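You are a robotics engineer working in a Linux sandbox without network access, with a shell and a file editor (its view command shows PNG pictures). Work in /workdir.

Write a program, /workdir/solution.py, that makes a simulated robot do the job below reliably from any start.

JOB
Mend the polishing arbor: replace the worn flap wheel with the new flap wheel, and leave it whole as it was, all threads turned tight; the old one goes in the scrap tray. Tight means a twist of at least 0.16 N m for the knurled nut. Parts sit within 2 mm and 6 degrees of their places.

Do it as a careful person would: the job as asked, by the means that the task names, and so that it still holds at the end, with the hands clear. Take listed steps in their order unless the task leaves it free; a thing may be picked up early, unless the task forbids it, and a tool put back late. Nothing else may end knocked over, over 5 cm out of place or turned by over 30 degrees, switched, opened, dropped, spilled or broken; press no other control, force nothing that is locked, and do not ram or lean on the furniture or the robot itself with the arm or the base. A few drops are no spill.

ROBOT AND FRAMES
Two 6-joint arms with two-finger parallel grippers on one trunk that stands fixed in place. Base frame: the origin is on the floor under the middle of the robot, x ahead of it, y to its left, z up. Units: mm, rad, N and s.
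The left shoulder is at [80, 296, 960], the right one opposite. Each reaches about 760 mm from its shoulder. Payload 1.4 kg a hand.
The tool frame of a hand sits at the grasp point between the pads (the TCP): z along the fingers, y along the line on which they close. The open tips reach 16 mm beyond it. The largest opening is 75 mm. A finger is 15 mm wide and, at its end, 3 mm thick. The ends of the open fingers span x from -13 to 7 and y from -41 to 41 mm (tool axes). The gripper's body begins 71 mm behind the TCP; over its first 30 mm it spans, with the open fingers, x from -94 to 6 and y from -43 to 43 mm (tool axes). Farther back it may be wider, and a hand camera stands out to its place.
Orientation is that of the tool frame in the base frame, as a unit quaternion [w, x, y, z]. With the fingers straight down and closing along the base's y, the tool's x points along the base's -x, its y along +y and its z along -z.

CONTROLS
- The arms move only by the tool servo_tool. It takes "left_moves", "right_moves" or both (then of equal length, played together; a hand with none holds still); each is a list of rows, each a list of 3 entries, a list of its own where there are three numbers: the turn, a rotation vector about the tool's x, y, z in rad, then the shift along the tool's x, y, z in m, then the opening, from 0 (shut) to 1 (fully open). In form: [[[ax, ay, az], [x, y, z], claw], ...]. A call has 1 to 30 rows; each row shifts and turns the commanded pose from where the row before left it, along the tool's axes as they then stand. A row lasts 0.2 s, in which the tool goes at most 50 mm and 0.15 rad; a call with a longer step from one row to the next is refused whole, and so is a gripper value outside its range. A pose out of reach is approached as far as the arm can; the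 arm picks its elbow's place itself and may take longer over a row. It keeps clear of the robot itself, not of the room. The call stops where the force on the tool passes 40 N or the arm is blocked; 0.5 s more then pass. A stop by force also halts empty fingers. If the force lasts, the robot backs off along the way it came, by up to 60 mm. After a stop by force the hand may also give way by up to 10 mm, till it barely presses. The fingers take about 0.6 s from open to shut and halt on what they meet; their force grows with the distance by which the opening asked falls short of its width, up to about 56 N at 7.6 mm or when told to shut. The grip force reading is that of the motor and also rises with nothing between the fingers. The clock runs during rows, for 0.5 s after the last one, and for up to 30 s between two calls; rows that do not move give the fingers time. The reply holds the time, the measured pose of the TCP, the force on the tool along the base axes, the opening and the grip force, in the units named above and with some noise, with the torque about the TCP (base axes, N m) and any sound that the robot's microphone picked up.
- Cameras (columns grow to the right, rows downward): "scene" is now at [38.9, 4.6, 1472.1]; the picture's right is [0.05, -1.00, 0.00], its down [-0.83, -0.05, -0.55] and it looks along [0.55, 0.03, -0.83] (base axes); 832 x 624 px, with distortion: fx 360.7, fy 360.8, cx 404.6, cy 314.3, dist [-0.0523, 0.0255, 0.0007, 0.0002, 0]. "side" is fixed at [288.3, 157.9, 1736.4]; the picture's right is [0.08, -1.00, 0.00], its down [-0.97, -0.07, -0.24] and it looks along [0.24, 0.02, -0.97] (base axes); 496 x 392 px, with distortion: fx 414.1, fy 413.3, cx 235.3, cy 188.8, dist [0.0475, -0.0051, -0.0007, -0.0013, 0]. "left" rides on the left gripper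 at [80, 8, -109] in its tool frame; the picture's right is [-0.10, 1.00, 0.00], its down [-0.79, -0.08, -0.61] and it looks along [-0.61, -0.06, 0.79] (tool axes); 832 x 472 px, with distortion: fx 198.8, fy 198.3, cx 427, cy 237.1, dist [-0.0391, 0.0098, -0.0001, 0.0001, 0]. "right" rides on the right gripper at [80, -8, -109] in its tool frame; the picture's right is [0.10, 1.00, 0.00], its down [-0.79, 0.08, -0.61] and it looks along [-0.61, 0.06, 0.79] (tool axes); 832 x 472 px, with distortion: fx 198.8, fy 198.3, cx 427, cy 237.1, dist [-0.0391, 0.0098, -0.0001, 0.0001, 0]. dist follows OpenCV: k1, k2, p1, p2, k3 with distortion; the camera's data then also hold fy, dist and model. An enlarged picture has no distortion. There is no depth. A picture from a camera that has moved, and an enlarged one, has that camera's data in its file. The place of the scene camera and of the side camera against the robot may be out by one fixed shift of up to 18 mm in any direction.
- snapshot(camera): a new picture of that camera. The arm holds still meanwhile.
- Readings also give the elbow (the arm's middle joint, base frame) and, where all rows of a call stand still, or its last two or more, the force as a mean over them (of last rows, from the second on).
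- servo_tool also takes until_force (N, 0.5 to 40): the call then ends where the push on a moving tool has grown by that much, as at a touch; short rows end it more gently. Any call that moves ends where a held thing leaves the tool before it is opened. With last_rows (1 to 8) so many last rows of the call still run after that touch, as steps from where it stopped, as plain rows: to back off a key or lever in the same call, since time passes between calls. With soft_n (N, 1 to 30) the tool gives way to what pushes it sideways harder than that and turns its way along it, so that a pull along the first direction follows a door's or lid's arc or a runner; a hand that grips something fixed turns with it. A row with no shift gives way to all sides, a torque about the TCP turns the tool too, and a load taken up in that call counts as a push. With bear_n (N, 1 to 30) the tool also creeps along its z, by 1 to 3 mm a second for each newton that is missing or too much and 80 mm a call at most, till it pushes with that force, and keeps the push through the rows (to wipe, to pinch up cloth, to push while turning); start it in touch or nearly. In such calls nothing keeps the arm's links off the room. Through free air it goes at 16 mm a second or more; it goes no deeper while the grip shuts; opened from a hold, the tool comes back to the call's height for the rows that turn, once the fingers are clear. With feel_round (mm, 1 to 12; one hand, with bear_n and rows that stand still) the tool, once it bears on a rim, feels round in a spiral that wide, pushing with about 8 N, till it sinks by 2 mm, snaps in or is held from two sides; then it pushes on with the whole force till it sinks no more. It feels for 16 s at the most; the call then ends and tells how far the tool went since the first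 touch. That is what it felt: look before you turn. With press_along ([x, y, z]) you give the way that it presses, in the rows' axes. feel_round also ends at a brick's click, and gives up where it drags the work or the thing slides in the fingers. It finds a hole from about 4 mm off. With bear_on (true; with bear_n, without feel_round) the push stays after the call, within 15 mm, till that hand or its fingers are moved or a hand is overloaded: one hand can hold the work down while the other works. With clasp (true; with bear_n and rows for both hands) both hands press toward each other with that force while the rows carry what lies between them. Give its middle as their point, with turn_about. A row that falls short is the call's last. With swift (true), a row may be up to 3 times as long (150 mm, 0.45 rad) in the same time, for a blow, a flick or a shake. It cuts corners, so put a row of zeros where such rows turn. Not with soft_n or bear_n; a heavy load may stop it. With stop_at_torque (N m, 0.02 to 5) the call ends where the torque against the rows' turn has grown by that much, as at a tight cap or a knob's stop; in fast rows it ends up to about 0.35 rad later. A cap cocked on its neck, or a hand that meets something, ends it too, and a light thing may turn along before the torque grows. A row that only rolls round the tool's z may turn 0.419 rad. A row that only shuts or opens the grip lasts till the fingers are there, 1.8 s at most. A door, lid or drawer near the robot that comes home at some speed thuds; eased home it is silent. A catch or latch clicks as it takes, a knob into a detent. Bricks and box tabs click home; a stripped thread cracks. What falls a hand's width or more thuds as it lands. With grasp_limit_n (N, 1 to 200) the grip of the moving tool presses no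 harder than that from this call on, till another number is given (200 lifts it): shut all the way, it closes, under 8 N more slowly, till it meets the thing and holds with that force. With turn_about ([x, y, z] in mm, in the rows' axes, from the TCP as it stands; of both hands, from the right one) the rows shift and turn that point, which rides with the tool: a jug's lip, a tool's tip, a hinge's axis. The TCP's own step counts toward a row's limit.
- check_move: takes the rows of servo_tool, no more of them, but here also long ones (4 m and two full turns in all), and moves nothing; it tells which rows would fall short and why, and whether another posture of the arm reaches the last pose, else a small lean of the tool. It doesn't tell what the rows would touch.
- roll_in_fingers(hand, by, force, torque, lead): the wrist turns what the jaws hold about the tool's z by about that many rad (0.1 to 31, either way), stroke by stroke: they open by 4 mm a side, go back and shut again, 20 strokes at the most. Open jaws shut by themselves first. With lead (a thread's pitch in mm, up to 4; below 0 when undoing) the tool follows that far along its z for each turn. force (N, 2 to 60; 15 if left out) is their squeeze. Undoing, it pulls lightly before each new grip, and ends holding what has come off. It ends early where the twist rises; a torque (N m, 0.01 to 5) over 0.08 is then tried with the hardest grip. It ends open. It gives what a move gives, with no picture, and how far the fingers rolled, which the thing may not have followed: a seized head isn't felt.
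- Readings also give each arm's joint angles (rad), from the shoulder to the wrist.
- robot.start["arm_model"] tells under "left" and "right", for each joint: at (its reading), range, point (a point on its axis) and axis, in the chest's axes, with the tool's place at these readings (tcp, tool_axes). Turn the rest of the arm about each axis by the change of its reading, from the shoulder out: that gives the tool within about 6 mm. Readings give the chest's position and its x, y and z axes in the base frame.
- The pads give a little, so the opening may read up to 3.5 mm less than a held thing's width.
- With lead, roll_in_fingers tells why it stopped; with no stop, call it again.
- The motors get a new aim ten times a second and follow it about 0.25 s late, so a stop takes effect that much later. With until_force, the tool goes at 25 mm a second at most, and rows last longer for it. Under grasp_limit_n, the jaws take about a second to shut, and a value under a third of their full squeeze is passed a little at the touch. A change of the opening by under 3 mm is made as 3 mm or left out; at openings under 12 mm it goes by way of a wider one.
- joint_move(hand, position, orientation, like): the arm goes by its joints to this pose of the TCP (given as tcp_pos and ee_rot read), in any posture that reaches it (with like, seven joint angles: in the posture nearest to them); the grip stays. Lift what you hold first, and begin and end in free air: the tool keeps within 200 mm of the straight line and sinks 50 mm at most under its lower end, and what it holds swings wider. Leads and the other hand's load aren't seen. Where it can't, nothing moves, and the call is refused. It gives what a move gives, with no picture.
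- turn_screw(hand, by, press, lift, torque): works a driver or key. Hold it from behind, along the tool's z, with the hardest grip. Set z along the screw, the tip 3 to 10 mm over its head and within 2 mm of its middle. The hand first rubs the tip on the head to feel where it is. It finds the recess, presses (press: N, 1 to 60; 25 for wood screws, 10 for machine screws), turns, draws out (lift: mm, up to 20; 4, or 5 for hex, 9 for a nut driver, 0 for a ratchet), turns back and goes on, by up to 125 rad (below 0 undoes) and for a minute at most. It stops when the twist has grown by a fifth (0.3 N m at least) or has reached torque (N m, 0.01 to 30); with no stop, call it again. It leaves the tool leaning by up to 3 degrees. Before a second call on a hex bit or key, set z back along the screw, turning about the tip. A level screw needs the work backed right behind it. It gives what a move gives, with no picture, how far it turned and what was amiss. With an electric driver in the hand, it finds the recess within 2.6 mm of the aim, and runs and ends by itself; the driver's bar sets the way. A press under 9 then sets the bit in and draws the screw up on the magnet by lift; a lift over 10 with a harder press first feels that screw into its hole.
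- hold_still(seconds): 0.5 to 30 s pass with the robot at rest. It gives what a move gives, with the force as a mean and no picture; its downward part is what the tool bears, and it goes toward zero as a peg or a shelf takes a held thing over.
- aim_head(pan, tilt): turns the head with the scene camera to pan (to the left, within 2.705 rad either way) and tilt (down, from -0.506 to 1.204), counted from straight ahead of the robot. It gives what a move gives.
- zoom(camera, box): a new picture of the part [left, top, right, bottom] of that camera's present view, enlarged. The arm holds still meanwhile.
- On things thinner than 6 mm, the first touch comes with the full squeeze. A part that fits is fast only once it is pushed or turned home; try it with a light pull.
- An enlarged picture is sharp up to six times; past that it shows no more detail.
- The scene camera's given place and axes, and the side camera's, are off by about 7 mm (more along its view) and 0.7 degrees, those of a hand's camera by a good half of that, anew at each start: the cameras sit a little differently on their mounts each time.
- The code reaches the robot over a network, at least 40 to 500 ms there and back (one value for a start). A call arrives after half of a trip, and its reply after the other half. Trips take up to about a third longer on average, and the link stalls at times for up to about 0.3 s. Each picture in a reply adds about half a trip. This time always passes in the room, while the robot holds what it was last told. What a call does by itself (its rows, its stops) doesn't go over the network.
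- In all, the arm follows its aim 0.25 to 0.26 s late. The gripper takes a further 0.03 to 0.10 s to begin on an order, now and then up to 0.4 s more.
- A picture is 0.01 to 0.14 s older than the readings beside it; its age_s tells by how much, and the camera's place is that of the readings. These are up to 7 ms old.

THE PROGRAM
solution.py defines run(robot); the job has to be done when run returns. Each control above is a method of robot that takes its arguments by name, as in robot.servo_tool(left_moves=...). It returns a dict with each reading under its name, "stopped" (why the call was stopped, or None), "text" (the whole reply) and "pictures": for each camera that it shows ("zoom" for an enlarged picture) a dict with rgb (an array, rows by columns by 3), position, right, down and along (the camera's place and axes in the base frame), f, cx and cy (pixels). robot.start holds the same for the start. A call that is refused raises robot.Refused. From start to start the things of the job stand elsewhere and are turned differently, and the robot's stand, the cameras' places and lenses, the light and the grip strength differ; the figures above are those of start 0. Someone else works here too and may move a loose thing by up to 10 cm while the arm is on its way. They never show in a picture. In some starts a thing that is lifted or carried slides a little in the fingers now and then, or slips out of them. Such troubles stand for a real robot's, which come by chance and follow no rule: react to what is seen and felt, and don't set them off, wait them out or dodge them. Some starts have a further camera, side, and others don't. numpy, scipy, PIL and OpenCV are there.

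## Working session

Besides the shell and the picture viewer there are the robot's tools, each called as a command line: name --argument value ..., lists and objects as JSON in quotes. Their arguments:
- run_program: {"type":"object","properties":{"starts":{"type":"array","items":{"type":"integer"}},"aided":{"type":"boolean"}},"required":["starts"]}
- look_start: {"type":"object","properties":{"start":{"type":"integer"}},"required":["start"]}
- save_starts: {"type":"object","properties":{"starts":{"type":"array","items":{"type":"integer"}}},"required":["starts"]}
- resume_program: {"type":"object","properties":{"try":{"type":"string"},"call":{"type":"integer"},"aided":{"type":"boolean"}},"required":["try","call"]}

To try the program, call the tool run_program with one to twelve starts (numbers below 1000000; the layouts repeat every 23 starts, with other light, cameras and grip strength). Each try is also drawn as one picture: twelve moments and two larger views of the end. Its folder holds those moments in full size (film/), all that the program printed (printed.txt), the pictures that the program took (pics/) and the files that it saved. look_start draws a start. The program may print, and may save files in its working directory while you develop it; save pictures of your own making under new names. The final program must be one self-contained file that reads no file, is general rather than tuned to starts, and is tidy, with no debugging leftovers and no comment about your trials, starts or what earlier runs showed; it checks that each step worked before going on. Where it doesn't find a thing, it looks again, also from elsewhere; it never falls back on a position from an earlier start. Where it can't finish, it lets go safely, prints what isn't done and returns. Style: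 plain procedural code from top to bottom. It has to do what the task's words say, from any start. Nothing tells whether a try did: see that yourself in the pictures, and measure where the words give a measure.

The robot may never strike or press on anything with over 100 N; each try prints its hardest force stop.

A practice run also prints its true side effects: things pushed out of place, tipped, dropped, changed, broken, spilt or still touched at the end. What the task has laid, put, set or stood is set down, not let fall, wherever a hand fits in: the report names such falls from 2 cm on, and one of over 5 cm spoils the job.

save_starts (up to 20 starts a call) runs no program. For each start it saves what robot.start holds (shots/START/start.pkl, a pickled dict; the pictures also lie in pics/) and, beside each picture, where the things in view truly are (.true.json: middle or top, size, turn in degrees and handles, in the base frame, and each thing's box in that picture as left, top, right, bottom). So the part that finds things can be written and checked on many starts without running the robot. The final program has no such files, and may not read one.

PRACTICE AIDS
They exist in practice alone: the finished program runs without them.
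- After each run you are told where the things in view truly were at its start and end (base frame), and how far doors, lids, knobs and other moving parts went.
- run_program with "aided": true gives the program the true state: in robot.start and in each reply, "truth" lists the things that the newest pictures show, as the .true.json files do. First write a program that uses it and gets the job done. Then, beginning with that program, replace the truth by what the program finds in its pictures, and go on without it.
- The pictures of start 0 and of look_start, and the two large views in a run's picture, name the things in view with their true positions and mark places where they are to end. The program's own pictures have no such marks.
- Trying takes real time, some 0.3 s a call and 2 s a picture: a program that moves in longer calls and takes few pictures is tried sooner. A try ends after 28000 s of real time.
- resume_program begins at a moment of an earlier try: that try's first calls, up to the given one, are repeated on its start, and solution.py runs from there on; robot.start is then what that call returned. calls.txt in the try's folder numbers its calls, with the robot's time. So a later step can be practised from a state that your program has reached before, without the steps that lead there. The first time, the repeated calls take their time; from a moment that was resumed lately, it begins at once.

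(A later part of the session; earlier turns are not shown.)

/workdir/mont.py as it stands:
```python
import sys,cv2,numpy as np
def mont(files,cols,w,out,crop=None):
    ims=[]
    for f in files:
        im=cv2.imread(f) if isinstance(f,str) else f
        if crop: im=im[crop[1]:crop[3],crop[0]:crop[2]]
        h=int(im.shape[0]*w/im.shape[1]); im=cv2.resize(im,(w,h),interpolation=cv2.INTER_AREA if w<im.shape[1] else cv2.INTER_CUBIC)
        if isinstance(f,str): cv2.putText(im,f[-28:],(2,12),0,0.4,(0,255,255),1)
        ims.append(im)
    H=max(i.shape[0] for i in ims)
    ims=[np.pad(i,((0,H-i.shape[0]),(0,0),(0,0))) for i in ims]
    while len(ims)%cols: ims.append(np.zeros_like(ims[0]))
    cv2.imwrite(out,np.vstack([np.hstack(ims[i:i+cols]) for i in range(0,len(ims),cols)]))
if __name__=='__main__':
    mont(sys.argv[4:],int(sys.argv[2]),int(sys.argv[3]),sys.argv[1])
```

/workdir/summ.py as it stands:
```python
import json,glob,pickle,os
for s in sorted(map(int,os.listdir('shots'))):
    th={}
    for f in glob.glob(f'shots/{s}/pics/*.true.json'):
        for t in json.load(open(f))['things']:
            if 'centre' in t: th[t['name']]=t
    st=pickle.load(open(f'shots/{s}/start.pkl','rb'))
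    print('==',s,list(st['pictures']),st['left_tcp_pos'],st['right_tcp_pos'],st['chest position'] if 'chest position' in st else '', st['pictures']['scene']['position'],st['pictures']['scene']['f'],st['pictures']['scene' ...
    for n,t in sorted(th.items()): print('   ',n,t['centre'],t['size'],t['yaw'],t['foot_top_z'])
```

View /workdir/v/a.png

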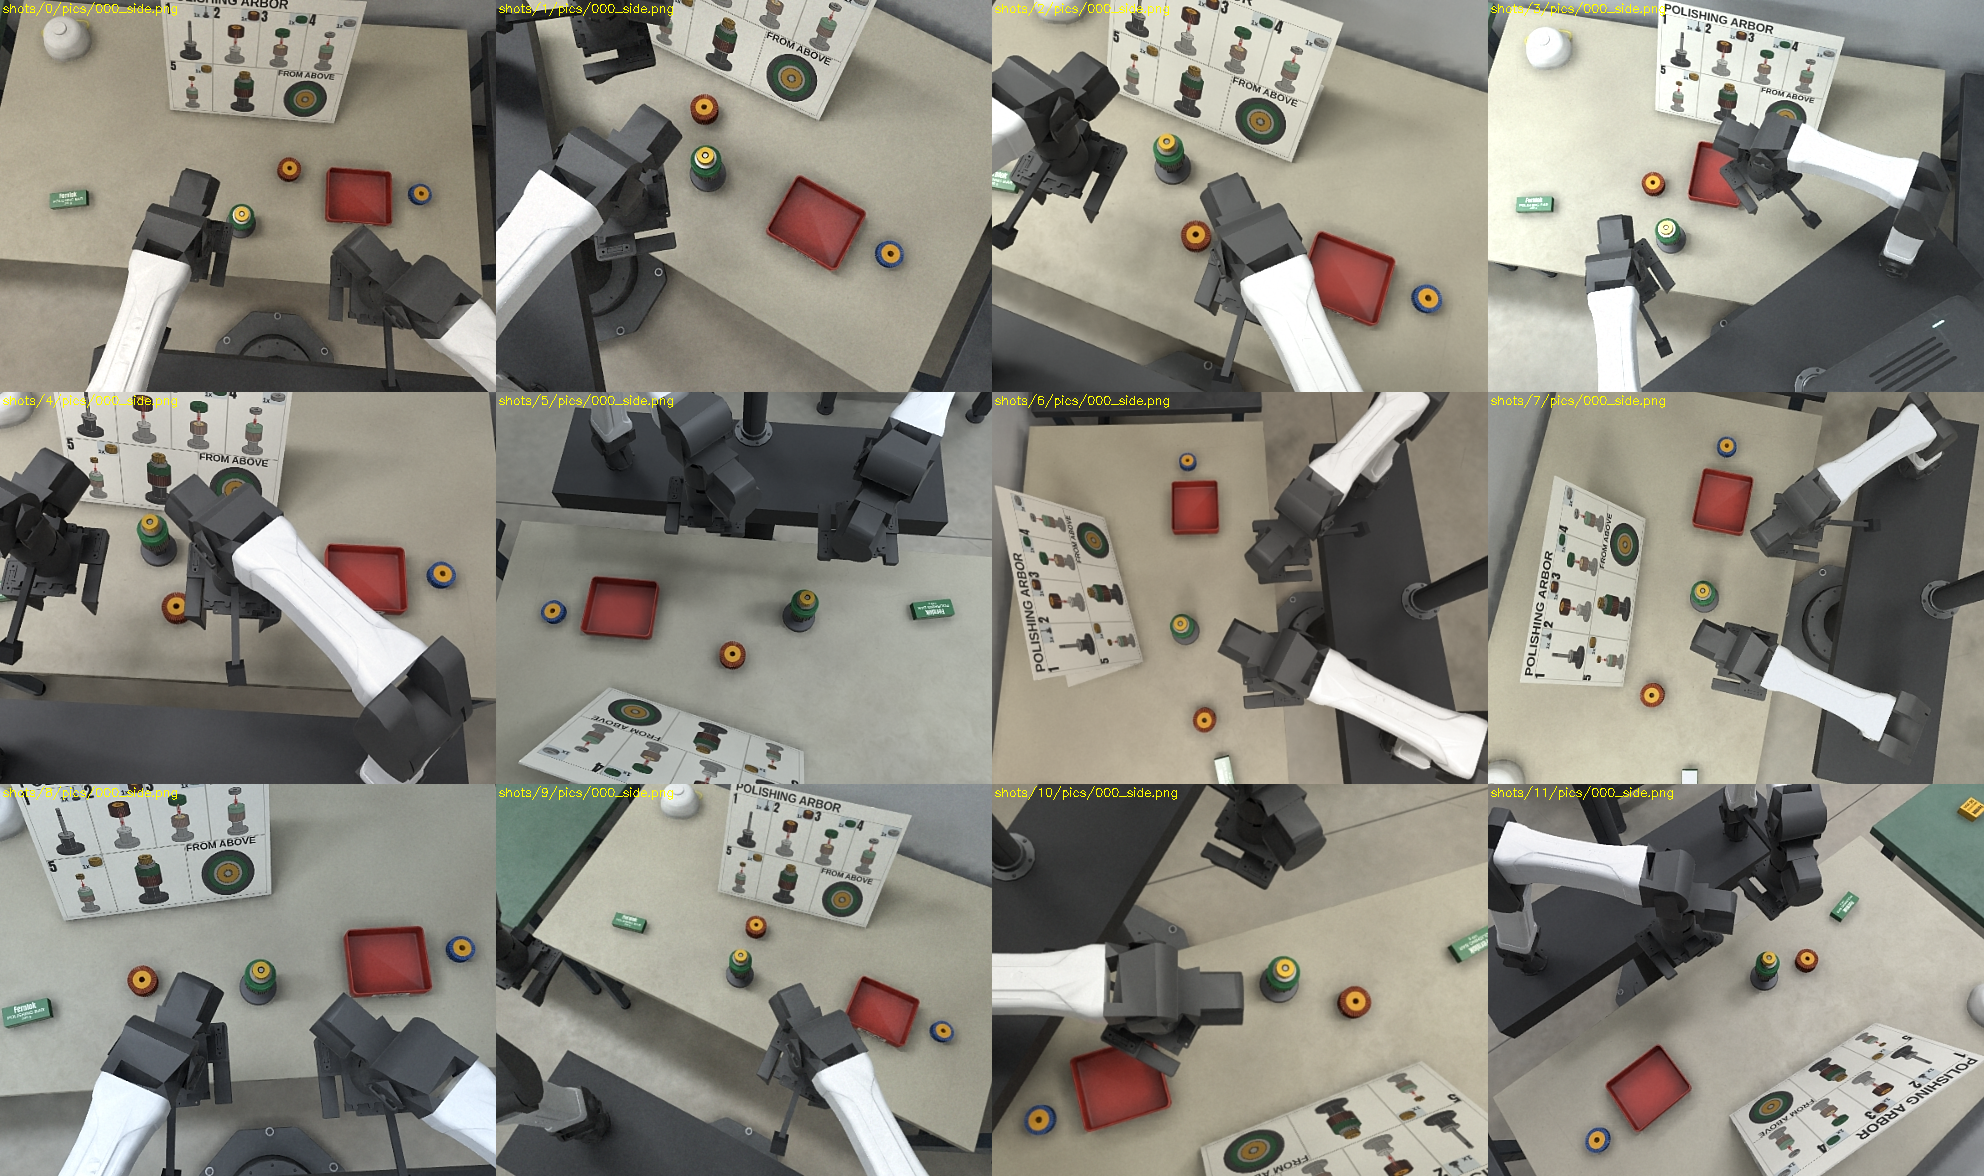

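View /workdir/v/c.png

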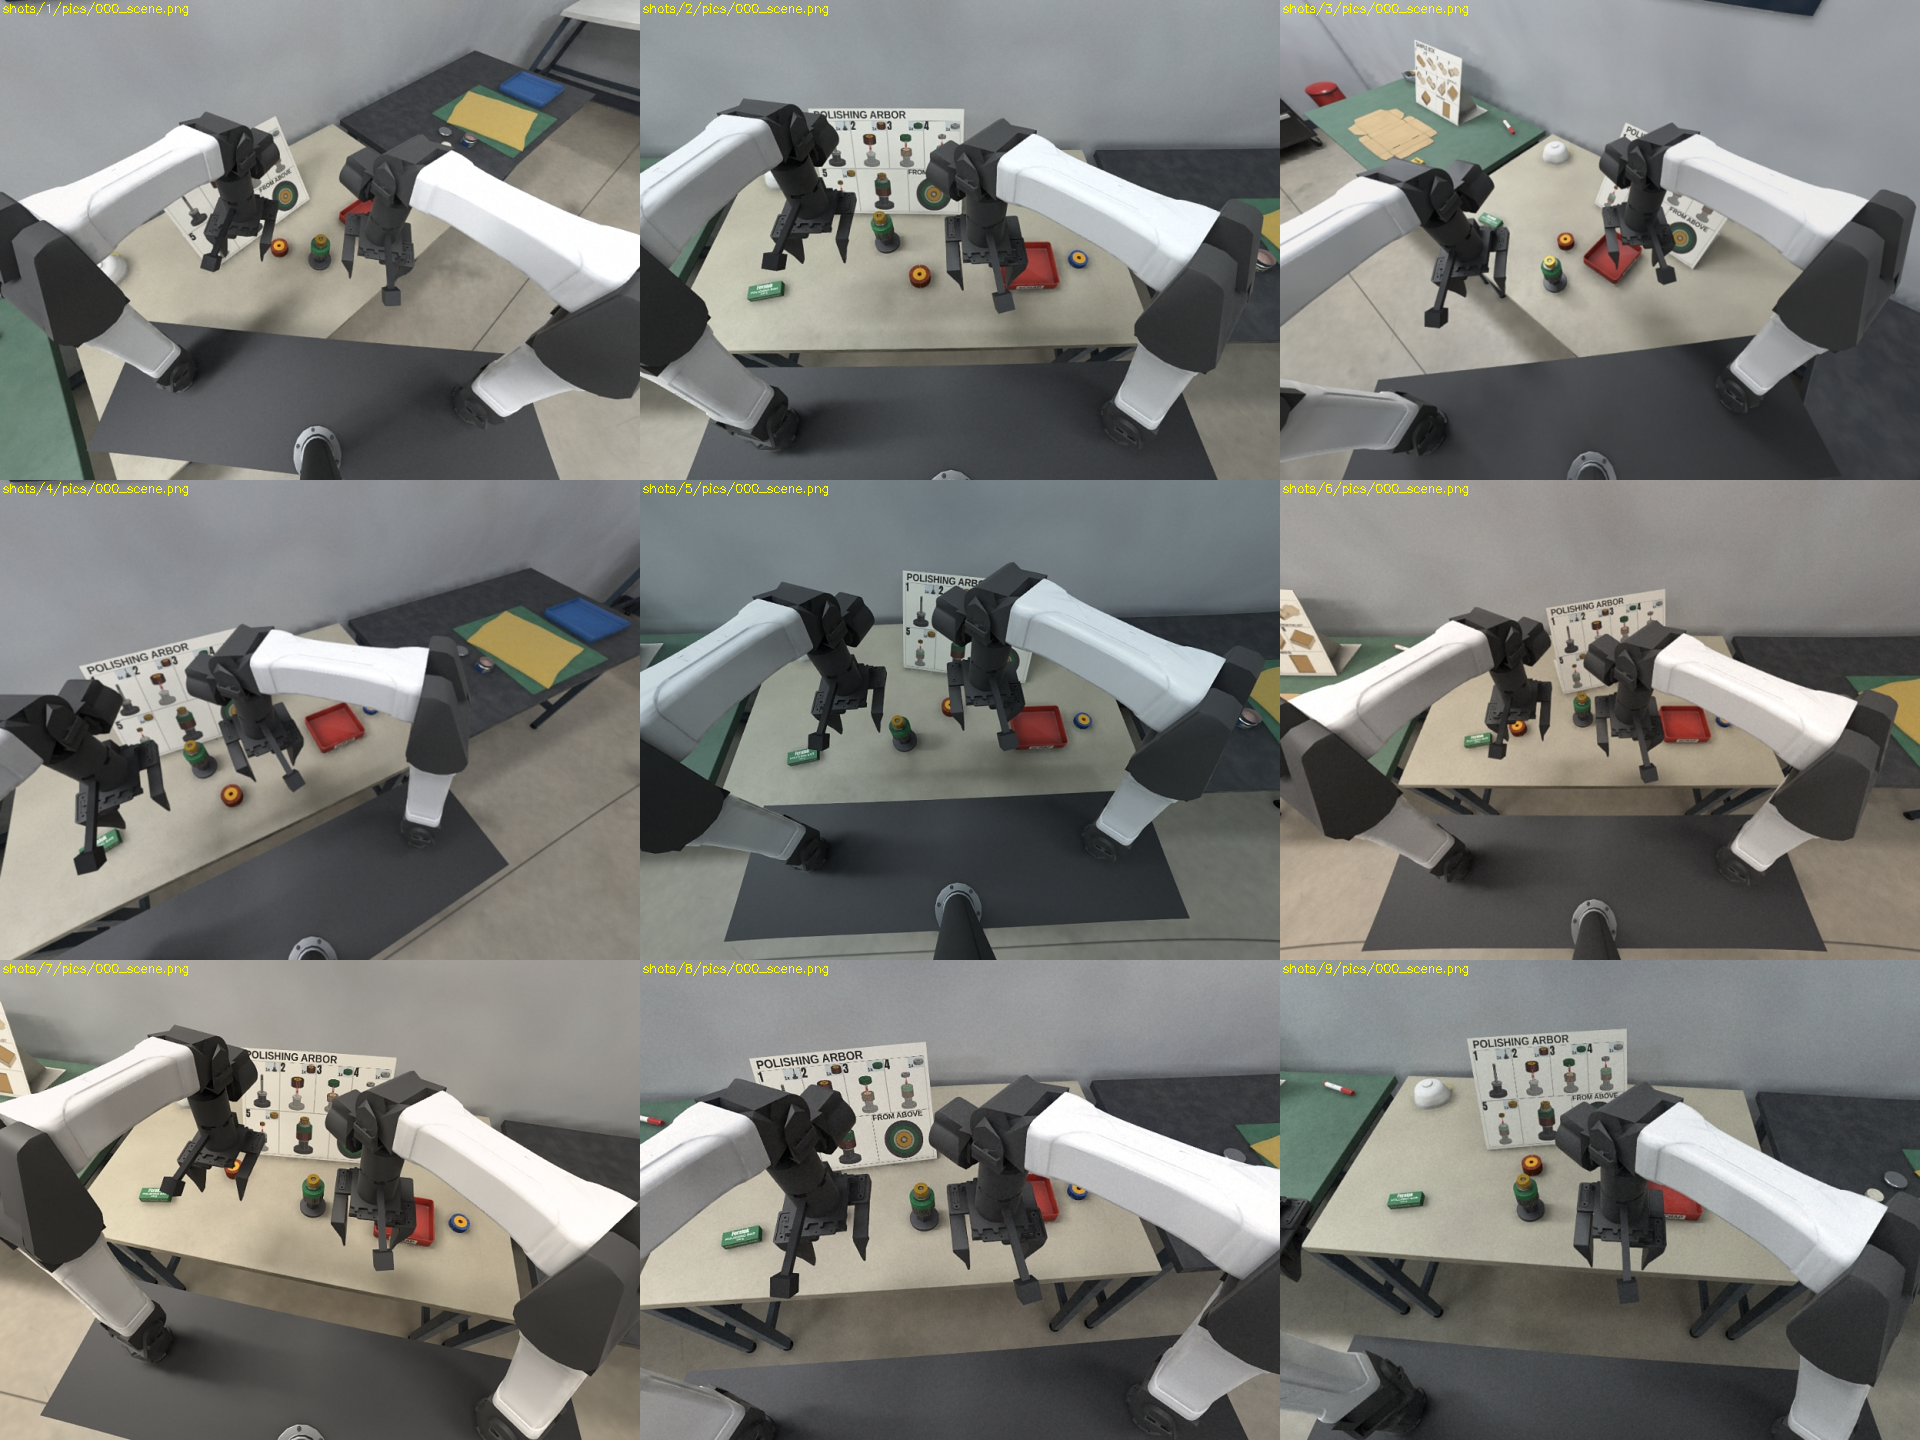

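```bash
cd /workdir; cat > solution.py <<'E'
import numpy as np, cv2
from scipy.spatial.transform import Rotation as Rot
def pose(r,h):
    q=r[h+'_ee_rot']
    return np.array(r[h+'_tcp_pos'],float), Rot.from_quat([q[1],q[2],q[3],q[0]]).as_matrix()
def rows_to(p,R,p2,R2,claw,step=40,rs=0.12):
    rv=Rot.from_matrix(R.T@R2).as_rotvec()
    n=int(max(1,np.ceil(np.linalg.norm(p2-p)/step),np.ceil(np.linalg.norm(rv)/rs)))
    rows=[];Rk=R
    for i in range(n):
        rows.append([list(rv/n),list(Rk.T@(p2-p)/n/1000),claw])
        Rk=Rk@Rot.from_rotvec(rv/n).as_matrix()
    return rows
def proj(c,P):
    d=np.array(P)-c['position']
    return c['cx']+c['f']*d@c['right']/(d@c['along']), c['cy']+c['f']*d@c['down']/(d@c['along'])
def run(robot):
    r=robot.start
    print(r['truth'])
    print([m for m in dir(robot) if not m.startswith('_')])
    D=np.diag([-1.,1,-1])
    p,R=pose(r,'left'); 
    r=robot.servo_tool(left_moves=rows_to(p,R,np.array([250,480,1000.]),D,1))
    print(r['text']); print(r.keys(), r['pictures'].keys())
    p,R=pose(r,'right'); 
    r=robot.servo_tool(right_moves=rows_to(p,R,np.array([250,-400,1000.]),D,1))
    print(r['text'])
    for i in range(3):
        r=robot.servo_tool(right_moves=[[[0,0,0],[0,0,0],1]])
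        print(r['t'],r['right_tcp_pos'],r['right_ee_rot'],r['right_ft_force'])
    for i in range(6):
        r=robot.servo_tool(right_moves=[[[0,0,0],[0.001,0,0],1]])
        print(r['t'],r['right_tcp_pos'],r['right_ee_rot'],r['right_ft_force'])
    r=robot.snapshot(camera='scene')
    print(r['text']);print(r.keys())
    c=r['pictures']['scene']
    for P,w in (([451,165,810],40),([591,58,760],30),([760,100,880],110)):
        u,v=proj(c,P)
        r=robot.zoom(camera='scene',box=[int(u-w),int(v-w),int(u+w),int(v+w)])
        z=r['pictures']['zoom']
        print(r['text'],{k:v for k,v in z.items() if k!='rgb'},z['rgb'].shape)
    p,R=pose(robot.hold_still(seconds=0.5),'left')
    rows=rows_to(p,R,np.array([451,165,910.]),D,1)
    print(robot.check_move(left_moves=rows))
    r=robot.servo_tool(left_moves=rows)
    print(r['text'])
    r=robot.snapshot(camera='left')
    print(r['truth'])
    r=robot.zoom(camera='left',box=[327,130,527,330])
    z=r['pictures']['zoom']
    print(r['text'],{k:v for k,v in z.items() if k!='rgb'},z['rgb'].shape)
    r=robot.snapshot(camera='scene')
E
```

```text
(no output)
```

run_program --starts '[0]' --aided true

```text
start 0: the program ran to its end; ended at 24 s after 21 calls; force stops 0; side effects: none; picture: runs/003_start0/film.png
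truly, at the start (base frame, mm): polishing arbor middle [451.0, 165.0, 804.0], turned -92.0 degrees; new flap wheel middle [591.0, 58.0, 755.0], turned 146.0 degrees; fleece wheel middle [451.0, 165.0, 832.0], turned -92.0 degrees; arbor flange middle [451.0, 165.0, 847.0], turned -92.0 degrees; knurled nut middle [451.0, 165.0, 861.0], turned -92.0 degrees; worn flap wheel middle [451.0, 165.0, 807.0], turned -92.0 degrees; scrap tray top [535.0, -110.0, 744.0], turned -90.0 degrees; scrap tray middle [535.0, -110.0, 757.0], turned -90.0 degrees; small flap wheel middle [555.0, -260.0, 750.0], turned -103.0 degrees
truly, at the end (base frame, mm): polishing arbor middle [451.0, 165.0, 804.0], turned -92.0 degrees; new flap wheel middle [591.0, 58.0, 755.0], turned 146.0 degrees; fleece wheel middle [451.0, 165.0, 832.0], turned -92.0 degrees; arbor flange middle [451.0, 165.0, 847.0], turned -92.0 degrees; knurled nut middle [451.0, 165.0, 861.0], turned -92.0 degrees; worn flap wheel middle [451.0, 165.0, 807.0], turned -92.0 degrees; scrap tray top [535.0, -110.0, 744.0], turned -90.0 degrees; scrap tray middle [535.0, -110.0, 757.0], turned -90.0 degrees; leaflet middle [825.0, 158.0, 873.0], turned -91.0 degrees; small flap wheel middle [555.0, -260.0, 750.0], turned -103.0 degrees; polishing compound bar middle [475.0, 580.0, 750.0], turned -79.0 degrees
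moment: [-0.04, -0.04, 0.0]
left_width: 75.0
left_gripper_force: 0.0
left_joint angles: [0.298, 0.749, 0.0, 1.059, 1.323, 1.562, 0.29]
left_elbow: [251.0, 240.8, 1153.0]
right_tcp_pos: [246.5, -402.0, 1000.1]
right_ee_rot: [-0.002, 0.003, 1.0, -0.004]
right_ft_force: [2.0, -0.4, 0.8]
right_moment: [-0.06, 0.04, -0.04]
right_width: 75.0
right_gripper_force: 0.0
right_joint angles: [-0.41, -0.073, 0.0, 1.817, 1.398, 1.581, -0.405]
right_elbow: [60.8, -300.0, 1222.8]
left joints allow a turn about the tool's z of: [2.443, -1.745]
chest position: [0.1, 0.0, 960.1]
chest axes: [[1.0, -0.0001, 0.0], [0.0001, 1.0, 0.0], [0.0, 0.0, 1.0]]
head pan, tilt: [0.054, 0.984]
[{'name': 'polishing arbor', 'centre': [451.0, 165.0, 804.0], 'size': [72.0, 72.0, 127.0], 'yaw': -92.0, 'tilt': 0, 'foot_top_z': [740.0, 867.0]}, {'name': 'new flap wheel', 'centre': [591.0, 58.0, 755.0], 'size': [56.0, 56.0, 30.0], 'yaw': 146.0, 'tilt': 0, 'foot_top_z': [740.0, 770.0]}, {'name': 'fleece wheel', 'centre': [451.0, 165.0, 832.0], 'size': [56.0, 56.0, 20.0], 'yaw': -92.0, 'tilt': 0, 'foot_top_z': [822.0, 842.0]}, {'name': 'arbor flange', 'centre': [451.0, 165.0, 847.0], 'size': [40.0, 40.0, 11.0], 'yaw': -92.0, 'tilt': 0, 'foot_top_z': [842.0, 853.0]}, {'name': 'knurled nut', 'centre': [451.0, 165.0, 861.0], 'size': [30.0, 30.0, 16.0], 'yaw': -92.0, 'tilt': 0, 'foot_top_z': [853.0, 869.0]}, {'name': 'worn flap wheel', 'centre': [451.0, 165.0, 807.0], 'size': [56.0, 56.0, 30.0], 'yaw': -92.0, 'tilt': 0, 'foot_top_z': [792.0, 822.0]}, {'name': 'scrap tray', 'top': [535.0, -110.0, 744.0], 'size': [144.0, 124.0], 'yaw': -90.0}, {'name': 'scrap tray', 'centre': [535.0, -110.0, 757.0], 'size': [150.0, 130.0, 35.0], 'yaw': -90.0, 'tilt': 0, 'foot_top_z': [740.0, 775.0]}, {'name': 'leaflet', 'centre': [825.0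, 158.0, 873.0], 'size': [420.0, 193.0, 265.0], 'yaw': -91.0, 'tilt': 0, 'foot_top_z': [740.0, 1005.0]}, {'name': 'small flap wheel', 'centre': [555.0, -260.0, 750.0], 'size': [50.0, 50.0, 20.0], 'yaw': -103.0, 'tilt': 0, 'foot_top_z': [740.0, 760.0]}, {'name': 'polishing compound bar', 'centre': [475.0, 580.0, 750.0], 'size': [85.0, 36.0, 20.0], 'yaw': -79.0, 'tilt': 0, 'foot_top_z': [740.0, 760.0]}]
2.32 times; it has an f, cx and cy of its own {'position': array([ 369.2,  174.6, 1021.7]), 'right': array([ 0.1072,  0.9942, -0.0106]), 'down': array([ 0.7812, -0.0775,  0.6194]), 'along': array([ 0.6149, -0.0747, -0.785 ]), 'f': 461.0, 'cx': 416.0, 'cy': 253.7, 'age_s': 0.081} (474, 832, 3)
```

```bash
cd /workdir; ls -R runs/003_start0; cat runs/003_start0/calls.txt | cut -c1-200; sed 1d runs/003_start0/printed.txt | cut -c1-600 | grep -v -E "chest|head pan|elbow|gripper_force|width" | head -90
```

```text
runs/003_start0:
calls.txt
film
film.png
pics
printed.txt
solution.py

runs/003_start0/film:
00_0s.png
01_6s.png
02_6s.png
03_11s.png
04_11s.png
05_15s.png
06_15s.png
07_22s.png
08_22s.png
09_23s.png
10_23s.png
11_24s.png

runs/003_start0/pics:
000_left.json
000_left.png
000_right.json
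000_right.png
000_scene.json
000_scene.png
000_side.json
000_side.png
014_scene.json
014_scene.png
015_zoom.json
015_zoom.png
016_zoom.json
016_zoom.png
017_zoom.json
017_zoom.png
022_left.json
022_left.png
023_zoom.json
023_zoom.png
024_scene.json
024_scene.png
1 2.2 s servo_tool
2 4.9 s servo_tool
3 6.0 s servo_tool
4 7.1 s servo_tool
5 8.2 s servo_tool
6 9.2 s servo_tool
7 10.3 s servo_tool
8 11.4 s servo_tool
9 12.5 s servo_tool
10 13.6 s servo_tool
11 14.7 s servo_tool
12 15.1 s snapshot
13 15.6 s zoom
14 16.2 s zoom
15 16.8 s zoom
16 18.3 s hold_still
17 18.7 s check_move
18 21.8 s servo_tool
19 22.2 s snapshot
20 22.7 s zoom
21 23.3 s snapshot
['Refused', 'start']
t: 2.2
left_tcp_pos: [248.1, 477.5, 998.9]
left_ee_rot: [-0.002, -0.003, 1.0, 0.001]
left_ft_force: [-4.1, -3.7, -2.1]
left_moment: [-0.04, 0.02, 0.05]
left_joint angles: [-0.651, 0.082, 0.0, 1.667, 1.396, 1.574, -0.646]
right_tcp_pos: [268.5, -46.5, 1002.4]
right_ee_rot: [-0.001, -0.003, 1.0, 0.004]
right_ft_force: [-0.3, -0.4, -0.1]
right_moment: [-0.01, -0.01, 0.01]
right_joint angles: [0.785, 0.337, 0.0, 1.342, 1.459, 1.566, 0.78]
left joints allow a turn about the tool's z of: [1.396, -2.967]
t: 4.9
left_tcp_pos: [247.9, 478.0, 999.0]
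left_ee_rot: [-0.002, -0.003, 1.0, 0.001]
left_ft_force: [-1.7, -2.3, -2.2]
left_moment: [-0.01, -0.05, 0.05]
left_joint angles: [-0.653, 0.082, 0.0, 1.665, 1.396, 1.574, -0.648]
right_tcp_pos: [248.5, -400.0, 999.3]
right_ee_rot: [-0.005, 0.002, 1.0, -0.005]
right_ft_force: [-2.9, 0.3, -2.2]
right_moment: [-0.01, 0.02, -0.03]
right_joint angles: [-0.398, -0.065, 0.0, 1.813, 1.398, 1.585, -0.394]
right joints allow a turn about the tool's z of: [2.618, -1.745]
6.0 [248.5, -400.0, 999.3] [-0.005, 0.003, 1.0, -0.004] [-2.2, 2.7, -2.2]
7.1 [248.6, -400.0, 999.3] [-0.005, 0.003, 1.0, -0.004] [-2.1, 2.4, -2.6]
8.2 [248.6, -400.1, 999.4] [-0.004, 0.003, 1.0, -0.004] [-2.1, 1.8, -1.6]
9.2 [248.6, -400.0, 999.4] [-0.004, 0.003, 1.0, -0.004] [0.5, 1.1, 0.8]
10.3 [248.5, -400.1, 999.4] [-0.004, 0.002, 1.0, -0.004] [0.6, 1.3, -0.6]
11.4 [248.0, -401.2, 999.5] [-0.004, 0.002, 1.0, -0.004] [2.8, -0.9, 1.0]
12.5 [248.0, -401.2, 999.5] [-0.004, 0.002, 1.0, -0.004] [1.7, -0.4, 0.0]
13.6 [247.5, -401.9, 999.9] [-0.003, 0.002, 1.0, -0.004] [1.6, 0.0, 0.7]
14.7 [246.8, -402.0, 1000.3] [-0.002, 0.002, 1.0, -0.005] [3.2, -0.3, 1.6]
taken
dict_keys(['stopped', 'text', 'taken', 'truth', 'pictures'])
7.81 times; it has an f, cx and cy of its own {'position': array([  38.9,    4.6, 1472.1]), 'right': array([ 0.0543, -0.9985,  0.    ]), 'down': array([-0.8321, -0.0453, -0.5528]), 'along': array([ 0.552 ,  0.03  , -0.8333]), 'f': 2815.7, 'cx': 914.2, 'cy': 260.9, 'age_s': 0.1} (627, 832, 3)
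10.43 times; it has an f, cx and cy of its own {'position': array([  38.9,    4.6, 1472.1]), 'right': array([ 0.0543, -0.9985,  0.    ]), 'down': array([-0.8321, -0.0453, -0.5528]), 'along': array([ 0.552 ,  0.03  , -0.8333]), 'f': 3762.2, 'cx': 516.1, 'cy': 609.5, 'age_s': 0.094} (627, 832, 3)
2.79 times; it has an f, cx and cy of its own {'position': array([  38.9,    4.6, 1472.1]), 'right': array([ 0.0543, -0.9985,  0.    ]), 'down': array([-0.8321, -0.0453, -0.5528]), 'along': array([ 0.552 ,  0.03  , -0.8333]), 'f': 1005.0, 'cx': 483.5, 'cy': 633.4, 'age_s': 0.099} (627, 832, 3)
{'stopped': None, 'text': 'every row is in reach', 'every row is in reach': '', 'truth': [{'name': 'polishing arbor', 'centre': [451.0, 165.0, 804.0], 'size': [72.0, 72.0, 127.0], 'yaw': -92.0, 'tilt': 0, 'foot_top_z': [740.0, 867.0]}, {'name': 'new flap wheel', 'centre': [591.0, 58.0, 755.0], 'size': [56.0, 56.0, 30.0], 'yaw': 146.0, 'tilt': 0, 'foot_top_z': [740.0, 770.0]}, {'name': 'fleece wheel', 'centre': [451.0, 165.0, 832.0], 'size': [56.0, 56.0, 20.0], 'yaw': -92.0, 'tilt': 0, 'foot_top_z': [822.0, 842.0]}, {'name': 'arbor flange', 'centre': [451.0, 165.0, 847.0], 'size': [40.0, 40.0, 
t: 21.8
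left_tcp_pos: [449.8, 165.5, 913.8]
left_ee_rot: [0.003, 0.004, 1.0, -0.005]
left_ft_force: [-9.2, 4.0, -1.9]
left_moment: [-0.04, -0.04, 0.0]
left_joint angles: [0.298, 0.749, 0.0, 1.059, 1.323, 1.562, 0.29]
right_tcp_pos: [246.5, -402.0, 1000.1]
right_ee_rot: [-0.002, 0.003, 1.0, -0.004]
right_ft_force: [2.0, -0.4, 0.8]
right_moment: [-0.06, 0.04, -0.04]
right_joint angles: [-0.41, -0.073, 0.0, 1.817, 1.398, 1.581, -0.405]
left joints allow a turn about the tool's z of: [2.443, -1.745]
[{'name': 'polishing arbor', 'centre': [451.0, 165.0, 804.0], 'size': [72.0, 72.0, 127.0], 'yaw': -92.0, 'tilt': 0, 'foot_top_z': [740.0, 867.0]}, {'name': 'new flap wheel', 'centre': [591.0, 58.0, 755.0], 'size': [56.0, 56.0, 30.0], 'yaw': 146.0, 'tilt': 0, 'foot_top_z': [740.0, 770.0]}, {'name': 'fleece wheel', 'centre': [451.0, 165.0, 832.0], 'size': [56.0, 56.0, 20.0], 'yaw': -92.0, 'tilt': 0, 'foot_top_z': [822.0, 842.0]}, {'name': 'arbor flange', 'centre': [451.0, 165.0, 847.0], 'size': [40.0, 40.0, 11.0], 'yaw': -92.0, 'tilt': 0, 'foot_top_z': [842.0, 853.0]}, {'name': 'knurled nut', 'c
2.32 times; it has an f, cx and cy of its own {'position': array([ 369.2,  174.6, 1021.7]), 'right': array([ 0.1072,  0.9942, -0.0106]), 'down': array([ 0.7812, -0.0775,  0.6194]), 'along': array([ 0.6149, -0.0747, -0.785 ]), 'f': 461.0, 'cx': 416.0, 'cy': 253.7, 'age_s': 0.081} (474, 832, 3)
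```

```bash
cd /workdir; P=runs/003_start0/pics; python3 mont.py v/a.png 2 832 $P/015_zoom.png $P/016_zoom.png $P/017_zoom.png $P/024_scene.png $P/022_left.png $P/023_zoom.png
```

```text
(no output)
```

View /workdir/v/a.png

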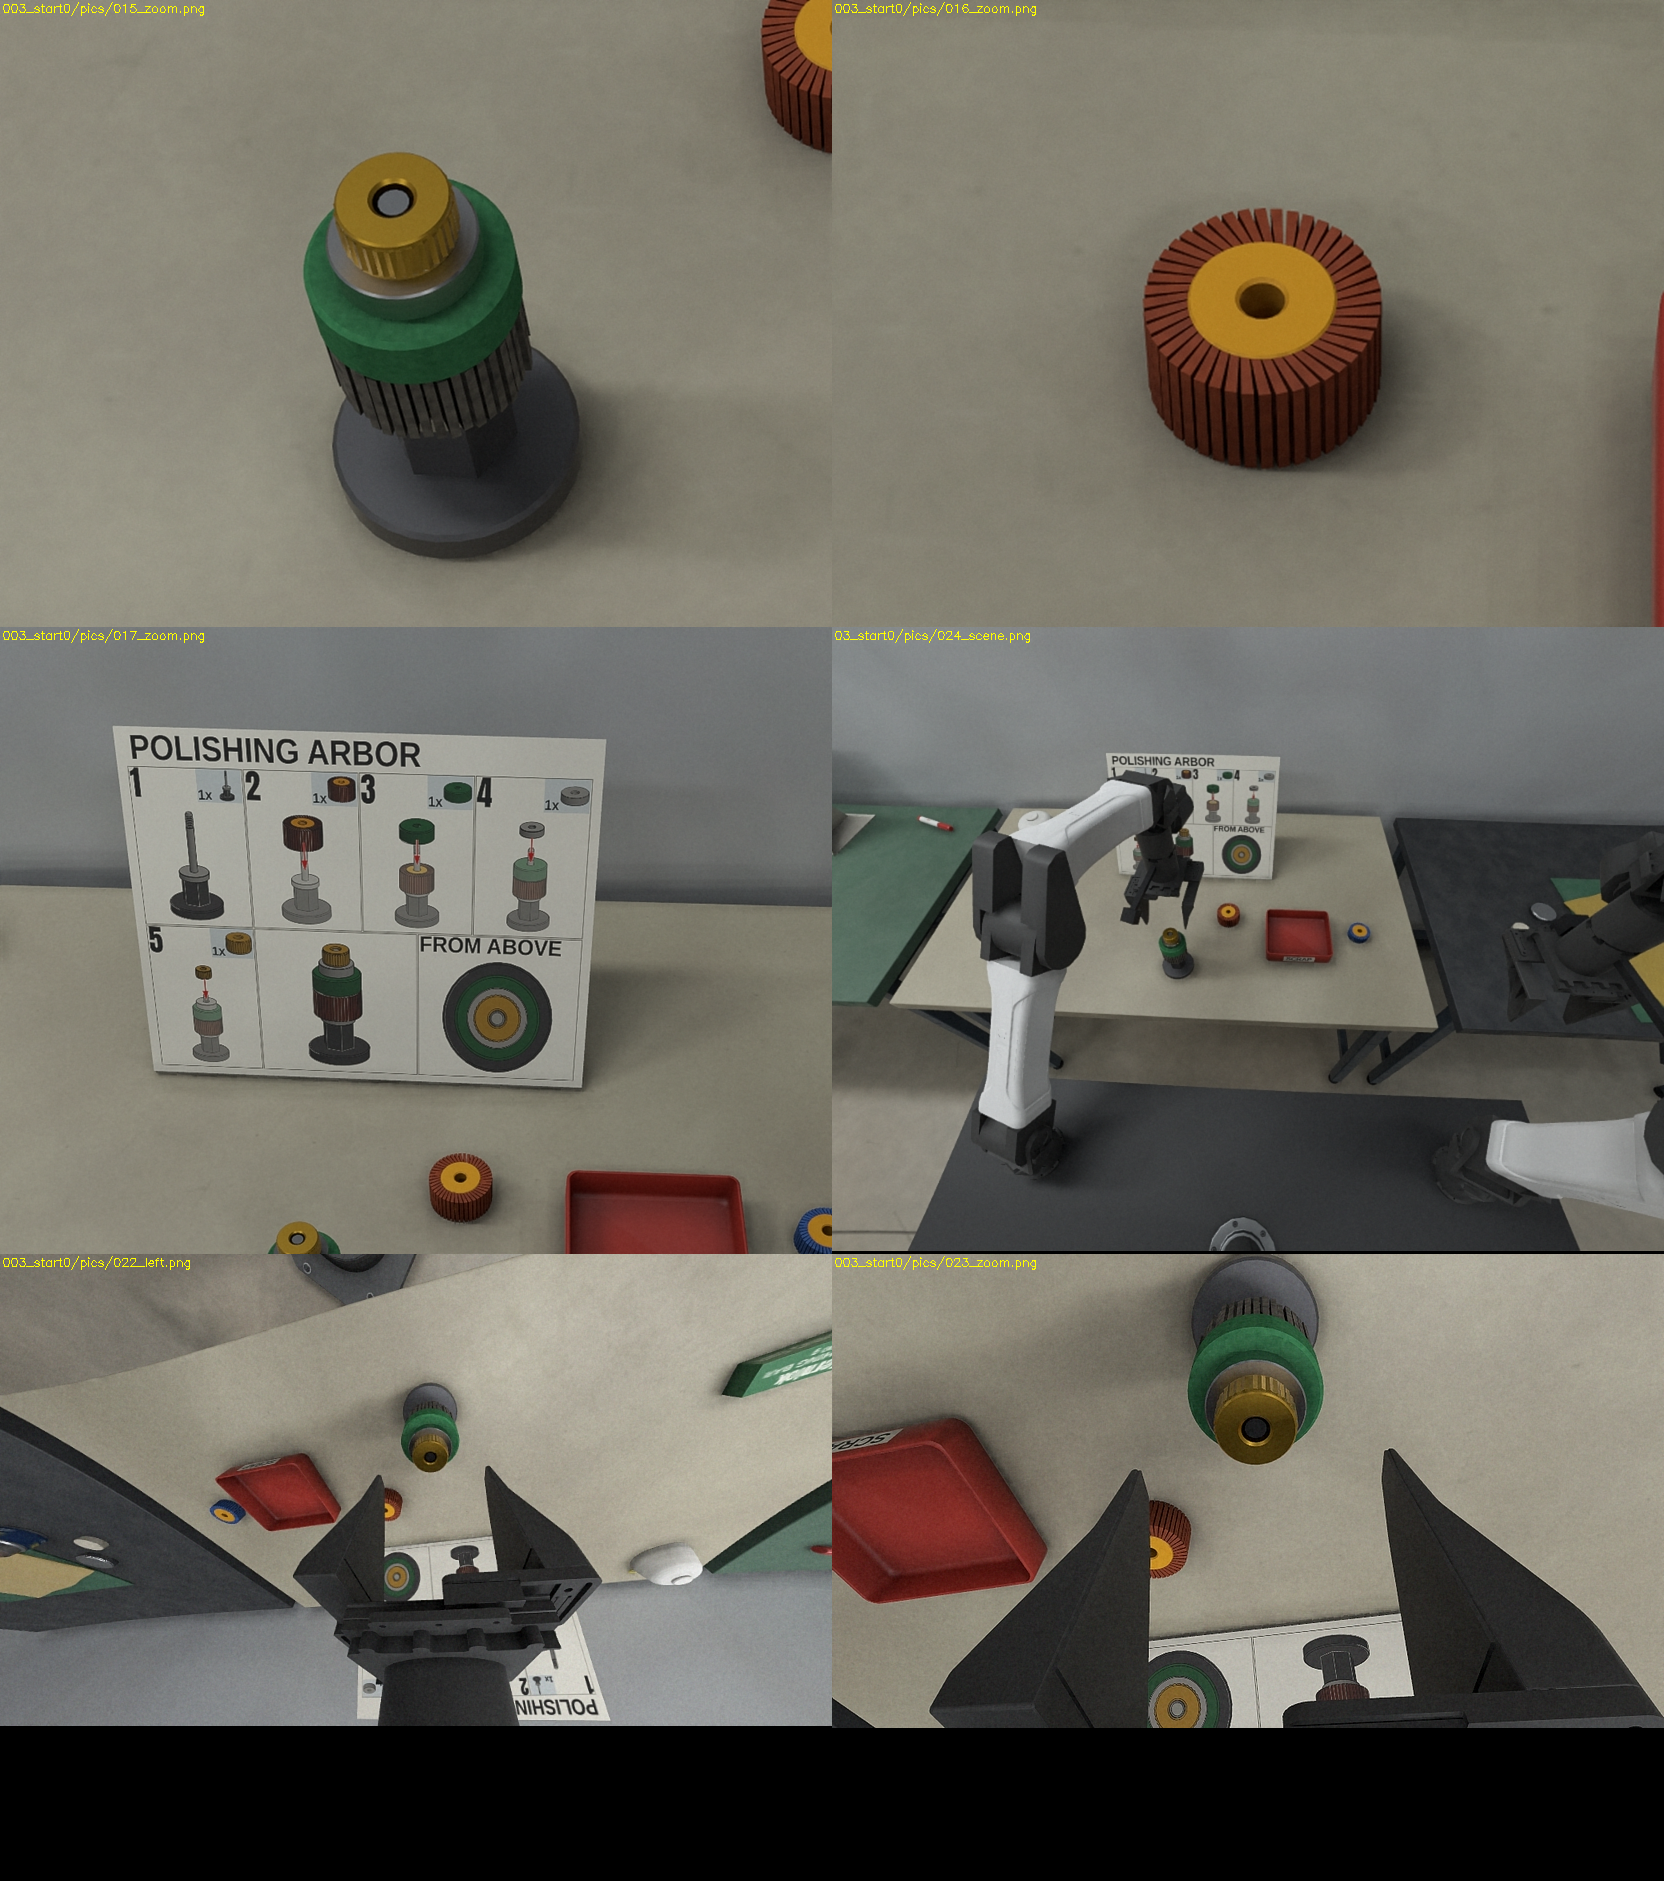

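```bash
cd /workdir
cat > lib0.py <<'E'
import numpy as np, cv2, pickle
from scipy.spatial.transform import Rotation as Rot
np.set_printoptions(precision=2,suppress=True,linewidth=200)
def pose(r,h):
    q=r[h+'_ee_rot']
    return np.array(r[h+'_tcp_pos'],float), Rot.from_quat([q[1],q[2],q[3],q[0]]).as_matrix()
def rows_to(p,R,p2,R2,claw,step=40,rs=0.12):
    rv=Rot.from_matrix(R.T@R2).as_rotvec()
    n=int(max(1,np.ceil(np.linalg.norm(p2-p)/step),np.ceil(np.linalg.norm(rv)/rs)))
    rows=[];Rk=R
    for i in range(n):
        rows.append([list(rv/n),list(Rk.T@(p2-p)/n/1000),claw])
        Rk=Rk@Rot.from_rotvec(rv/n).as_matrix()
    return rows
def proj(c,P):
    d=np.array(P)-c['position']
    return c['cx']+c['f']*d@c['right']/(d@c['along']), c['cy']+c['f']*d@c['down']/(d@c['along'])
D=np.diag([-1.,1,-1])
def Rz(a): return Rot.from_rotvec([0,0,a]).as_matrix()
E
cat lib0.py > solution.py; cat >> solution.py <<'E'
def run(robot):
    r=robot.start
    log=[]
    T={t['name']:np.array(t['centre']) for t in r['truth'] if 'centre' in t}
    A=T['polishing arbor']
    p,R=pose(r,'right'); 
    robot.servo_tool(right_moves=rows_to(p,R,np.array([250,-400,1000.]),D,1))
    cmd=list(pose(r,'left'))
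    def go(p2,R2,claw=1,pic=False,**k):
        r=robot.servo_tool(left_moves=rows_to(cmd[0],cmd[1],np.array(p2,float),R2,claw,**k))
        cmd[0]=np.array(p2,float);cmd[1]=R2
        e={'cmd':(cmd[0].copy(),R2),'r':{k:v for k,v in r.items() if k not in('truth','pictures')}}
        if pic:
            e['pic']=robot.zoom(camera='left',box=[307,110,547,246])['pictures']['zoom']
        log.append(e)
        p,R=pose(r,'left')
        print(r['t'],cmd[0],p-cmd[0],np.degrees(Rot.from_matrix(R@R2.T).as_rotvec()),r['left_ft_force'],r['left_moment'],r['stopped'])
    H=np.array([A[0],A[1],915])
    go(H+[0,0,40],D)
    go(H,D,pic=True)
    for ax in range(3):
        for d in (20,-20 if ax<2 else -12):
            v=np.zeros(3);v[ax]=d
            go(H+v,D); go(H,D,pic=True)
    for a in (0.5,1.0,0.5,0,-0.5,-1.0,0):
        go(H,Rz(a)@D,pic=True)
    for i in list(range(1,9))+list(range(7,-9,-1)):
        go(H+[i,0,0],D,pic=(i%4==0))
    for i in list(range(1,9))+list(range(7,-9,-1)):
        go(H+[0,i,0],D,pic=(i%4==0))
    for z in range(60,-10,-10):
        go(H+[0,0,z],D,pic=(z%20==0))
    pickle.dump({'log':log,'A':A,'model':robot.start['arm_model']},open('log.pkl','wb'))
E
```

```text
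(no output)
```

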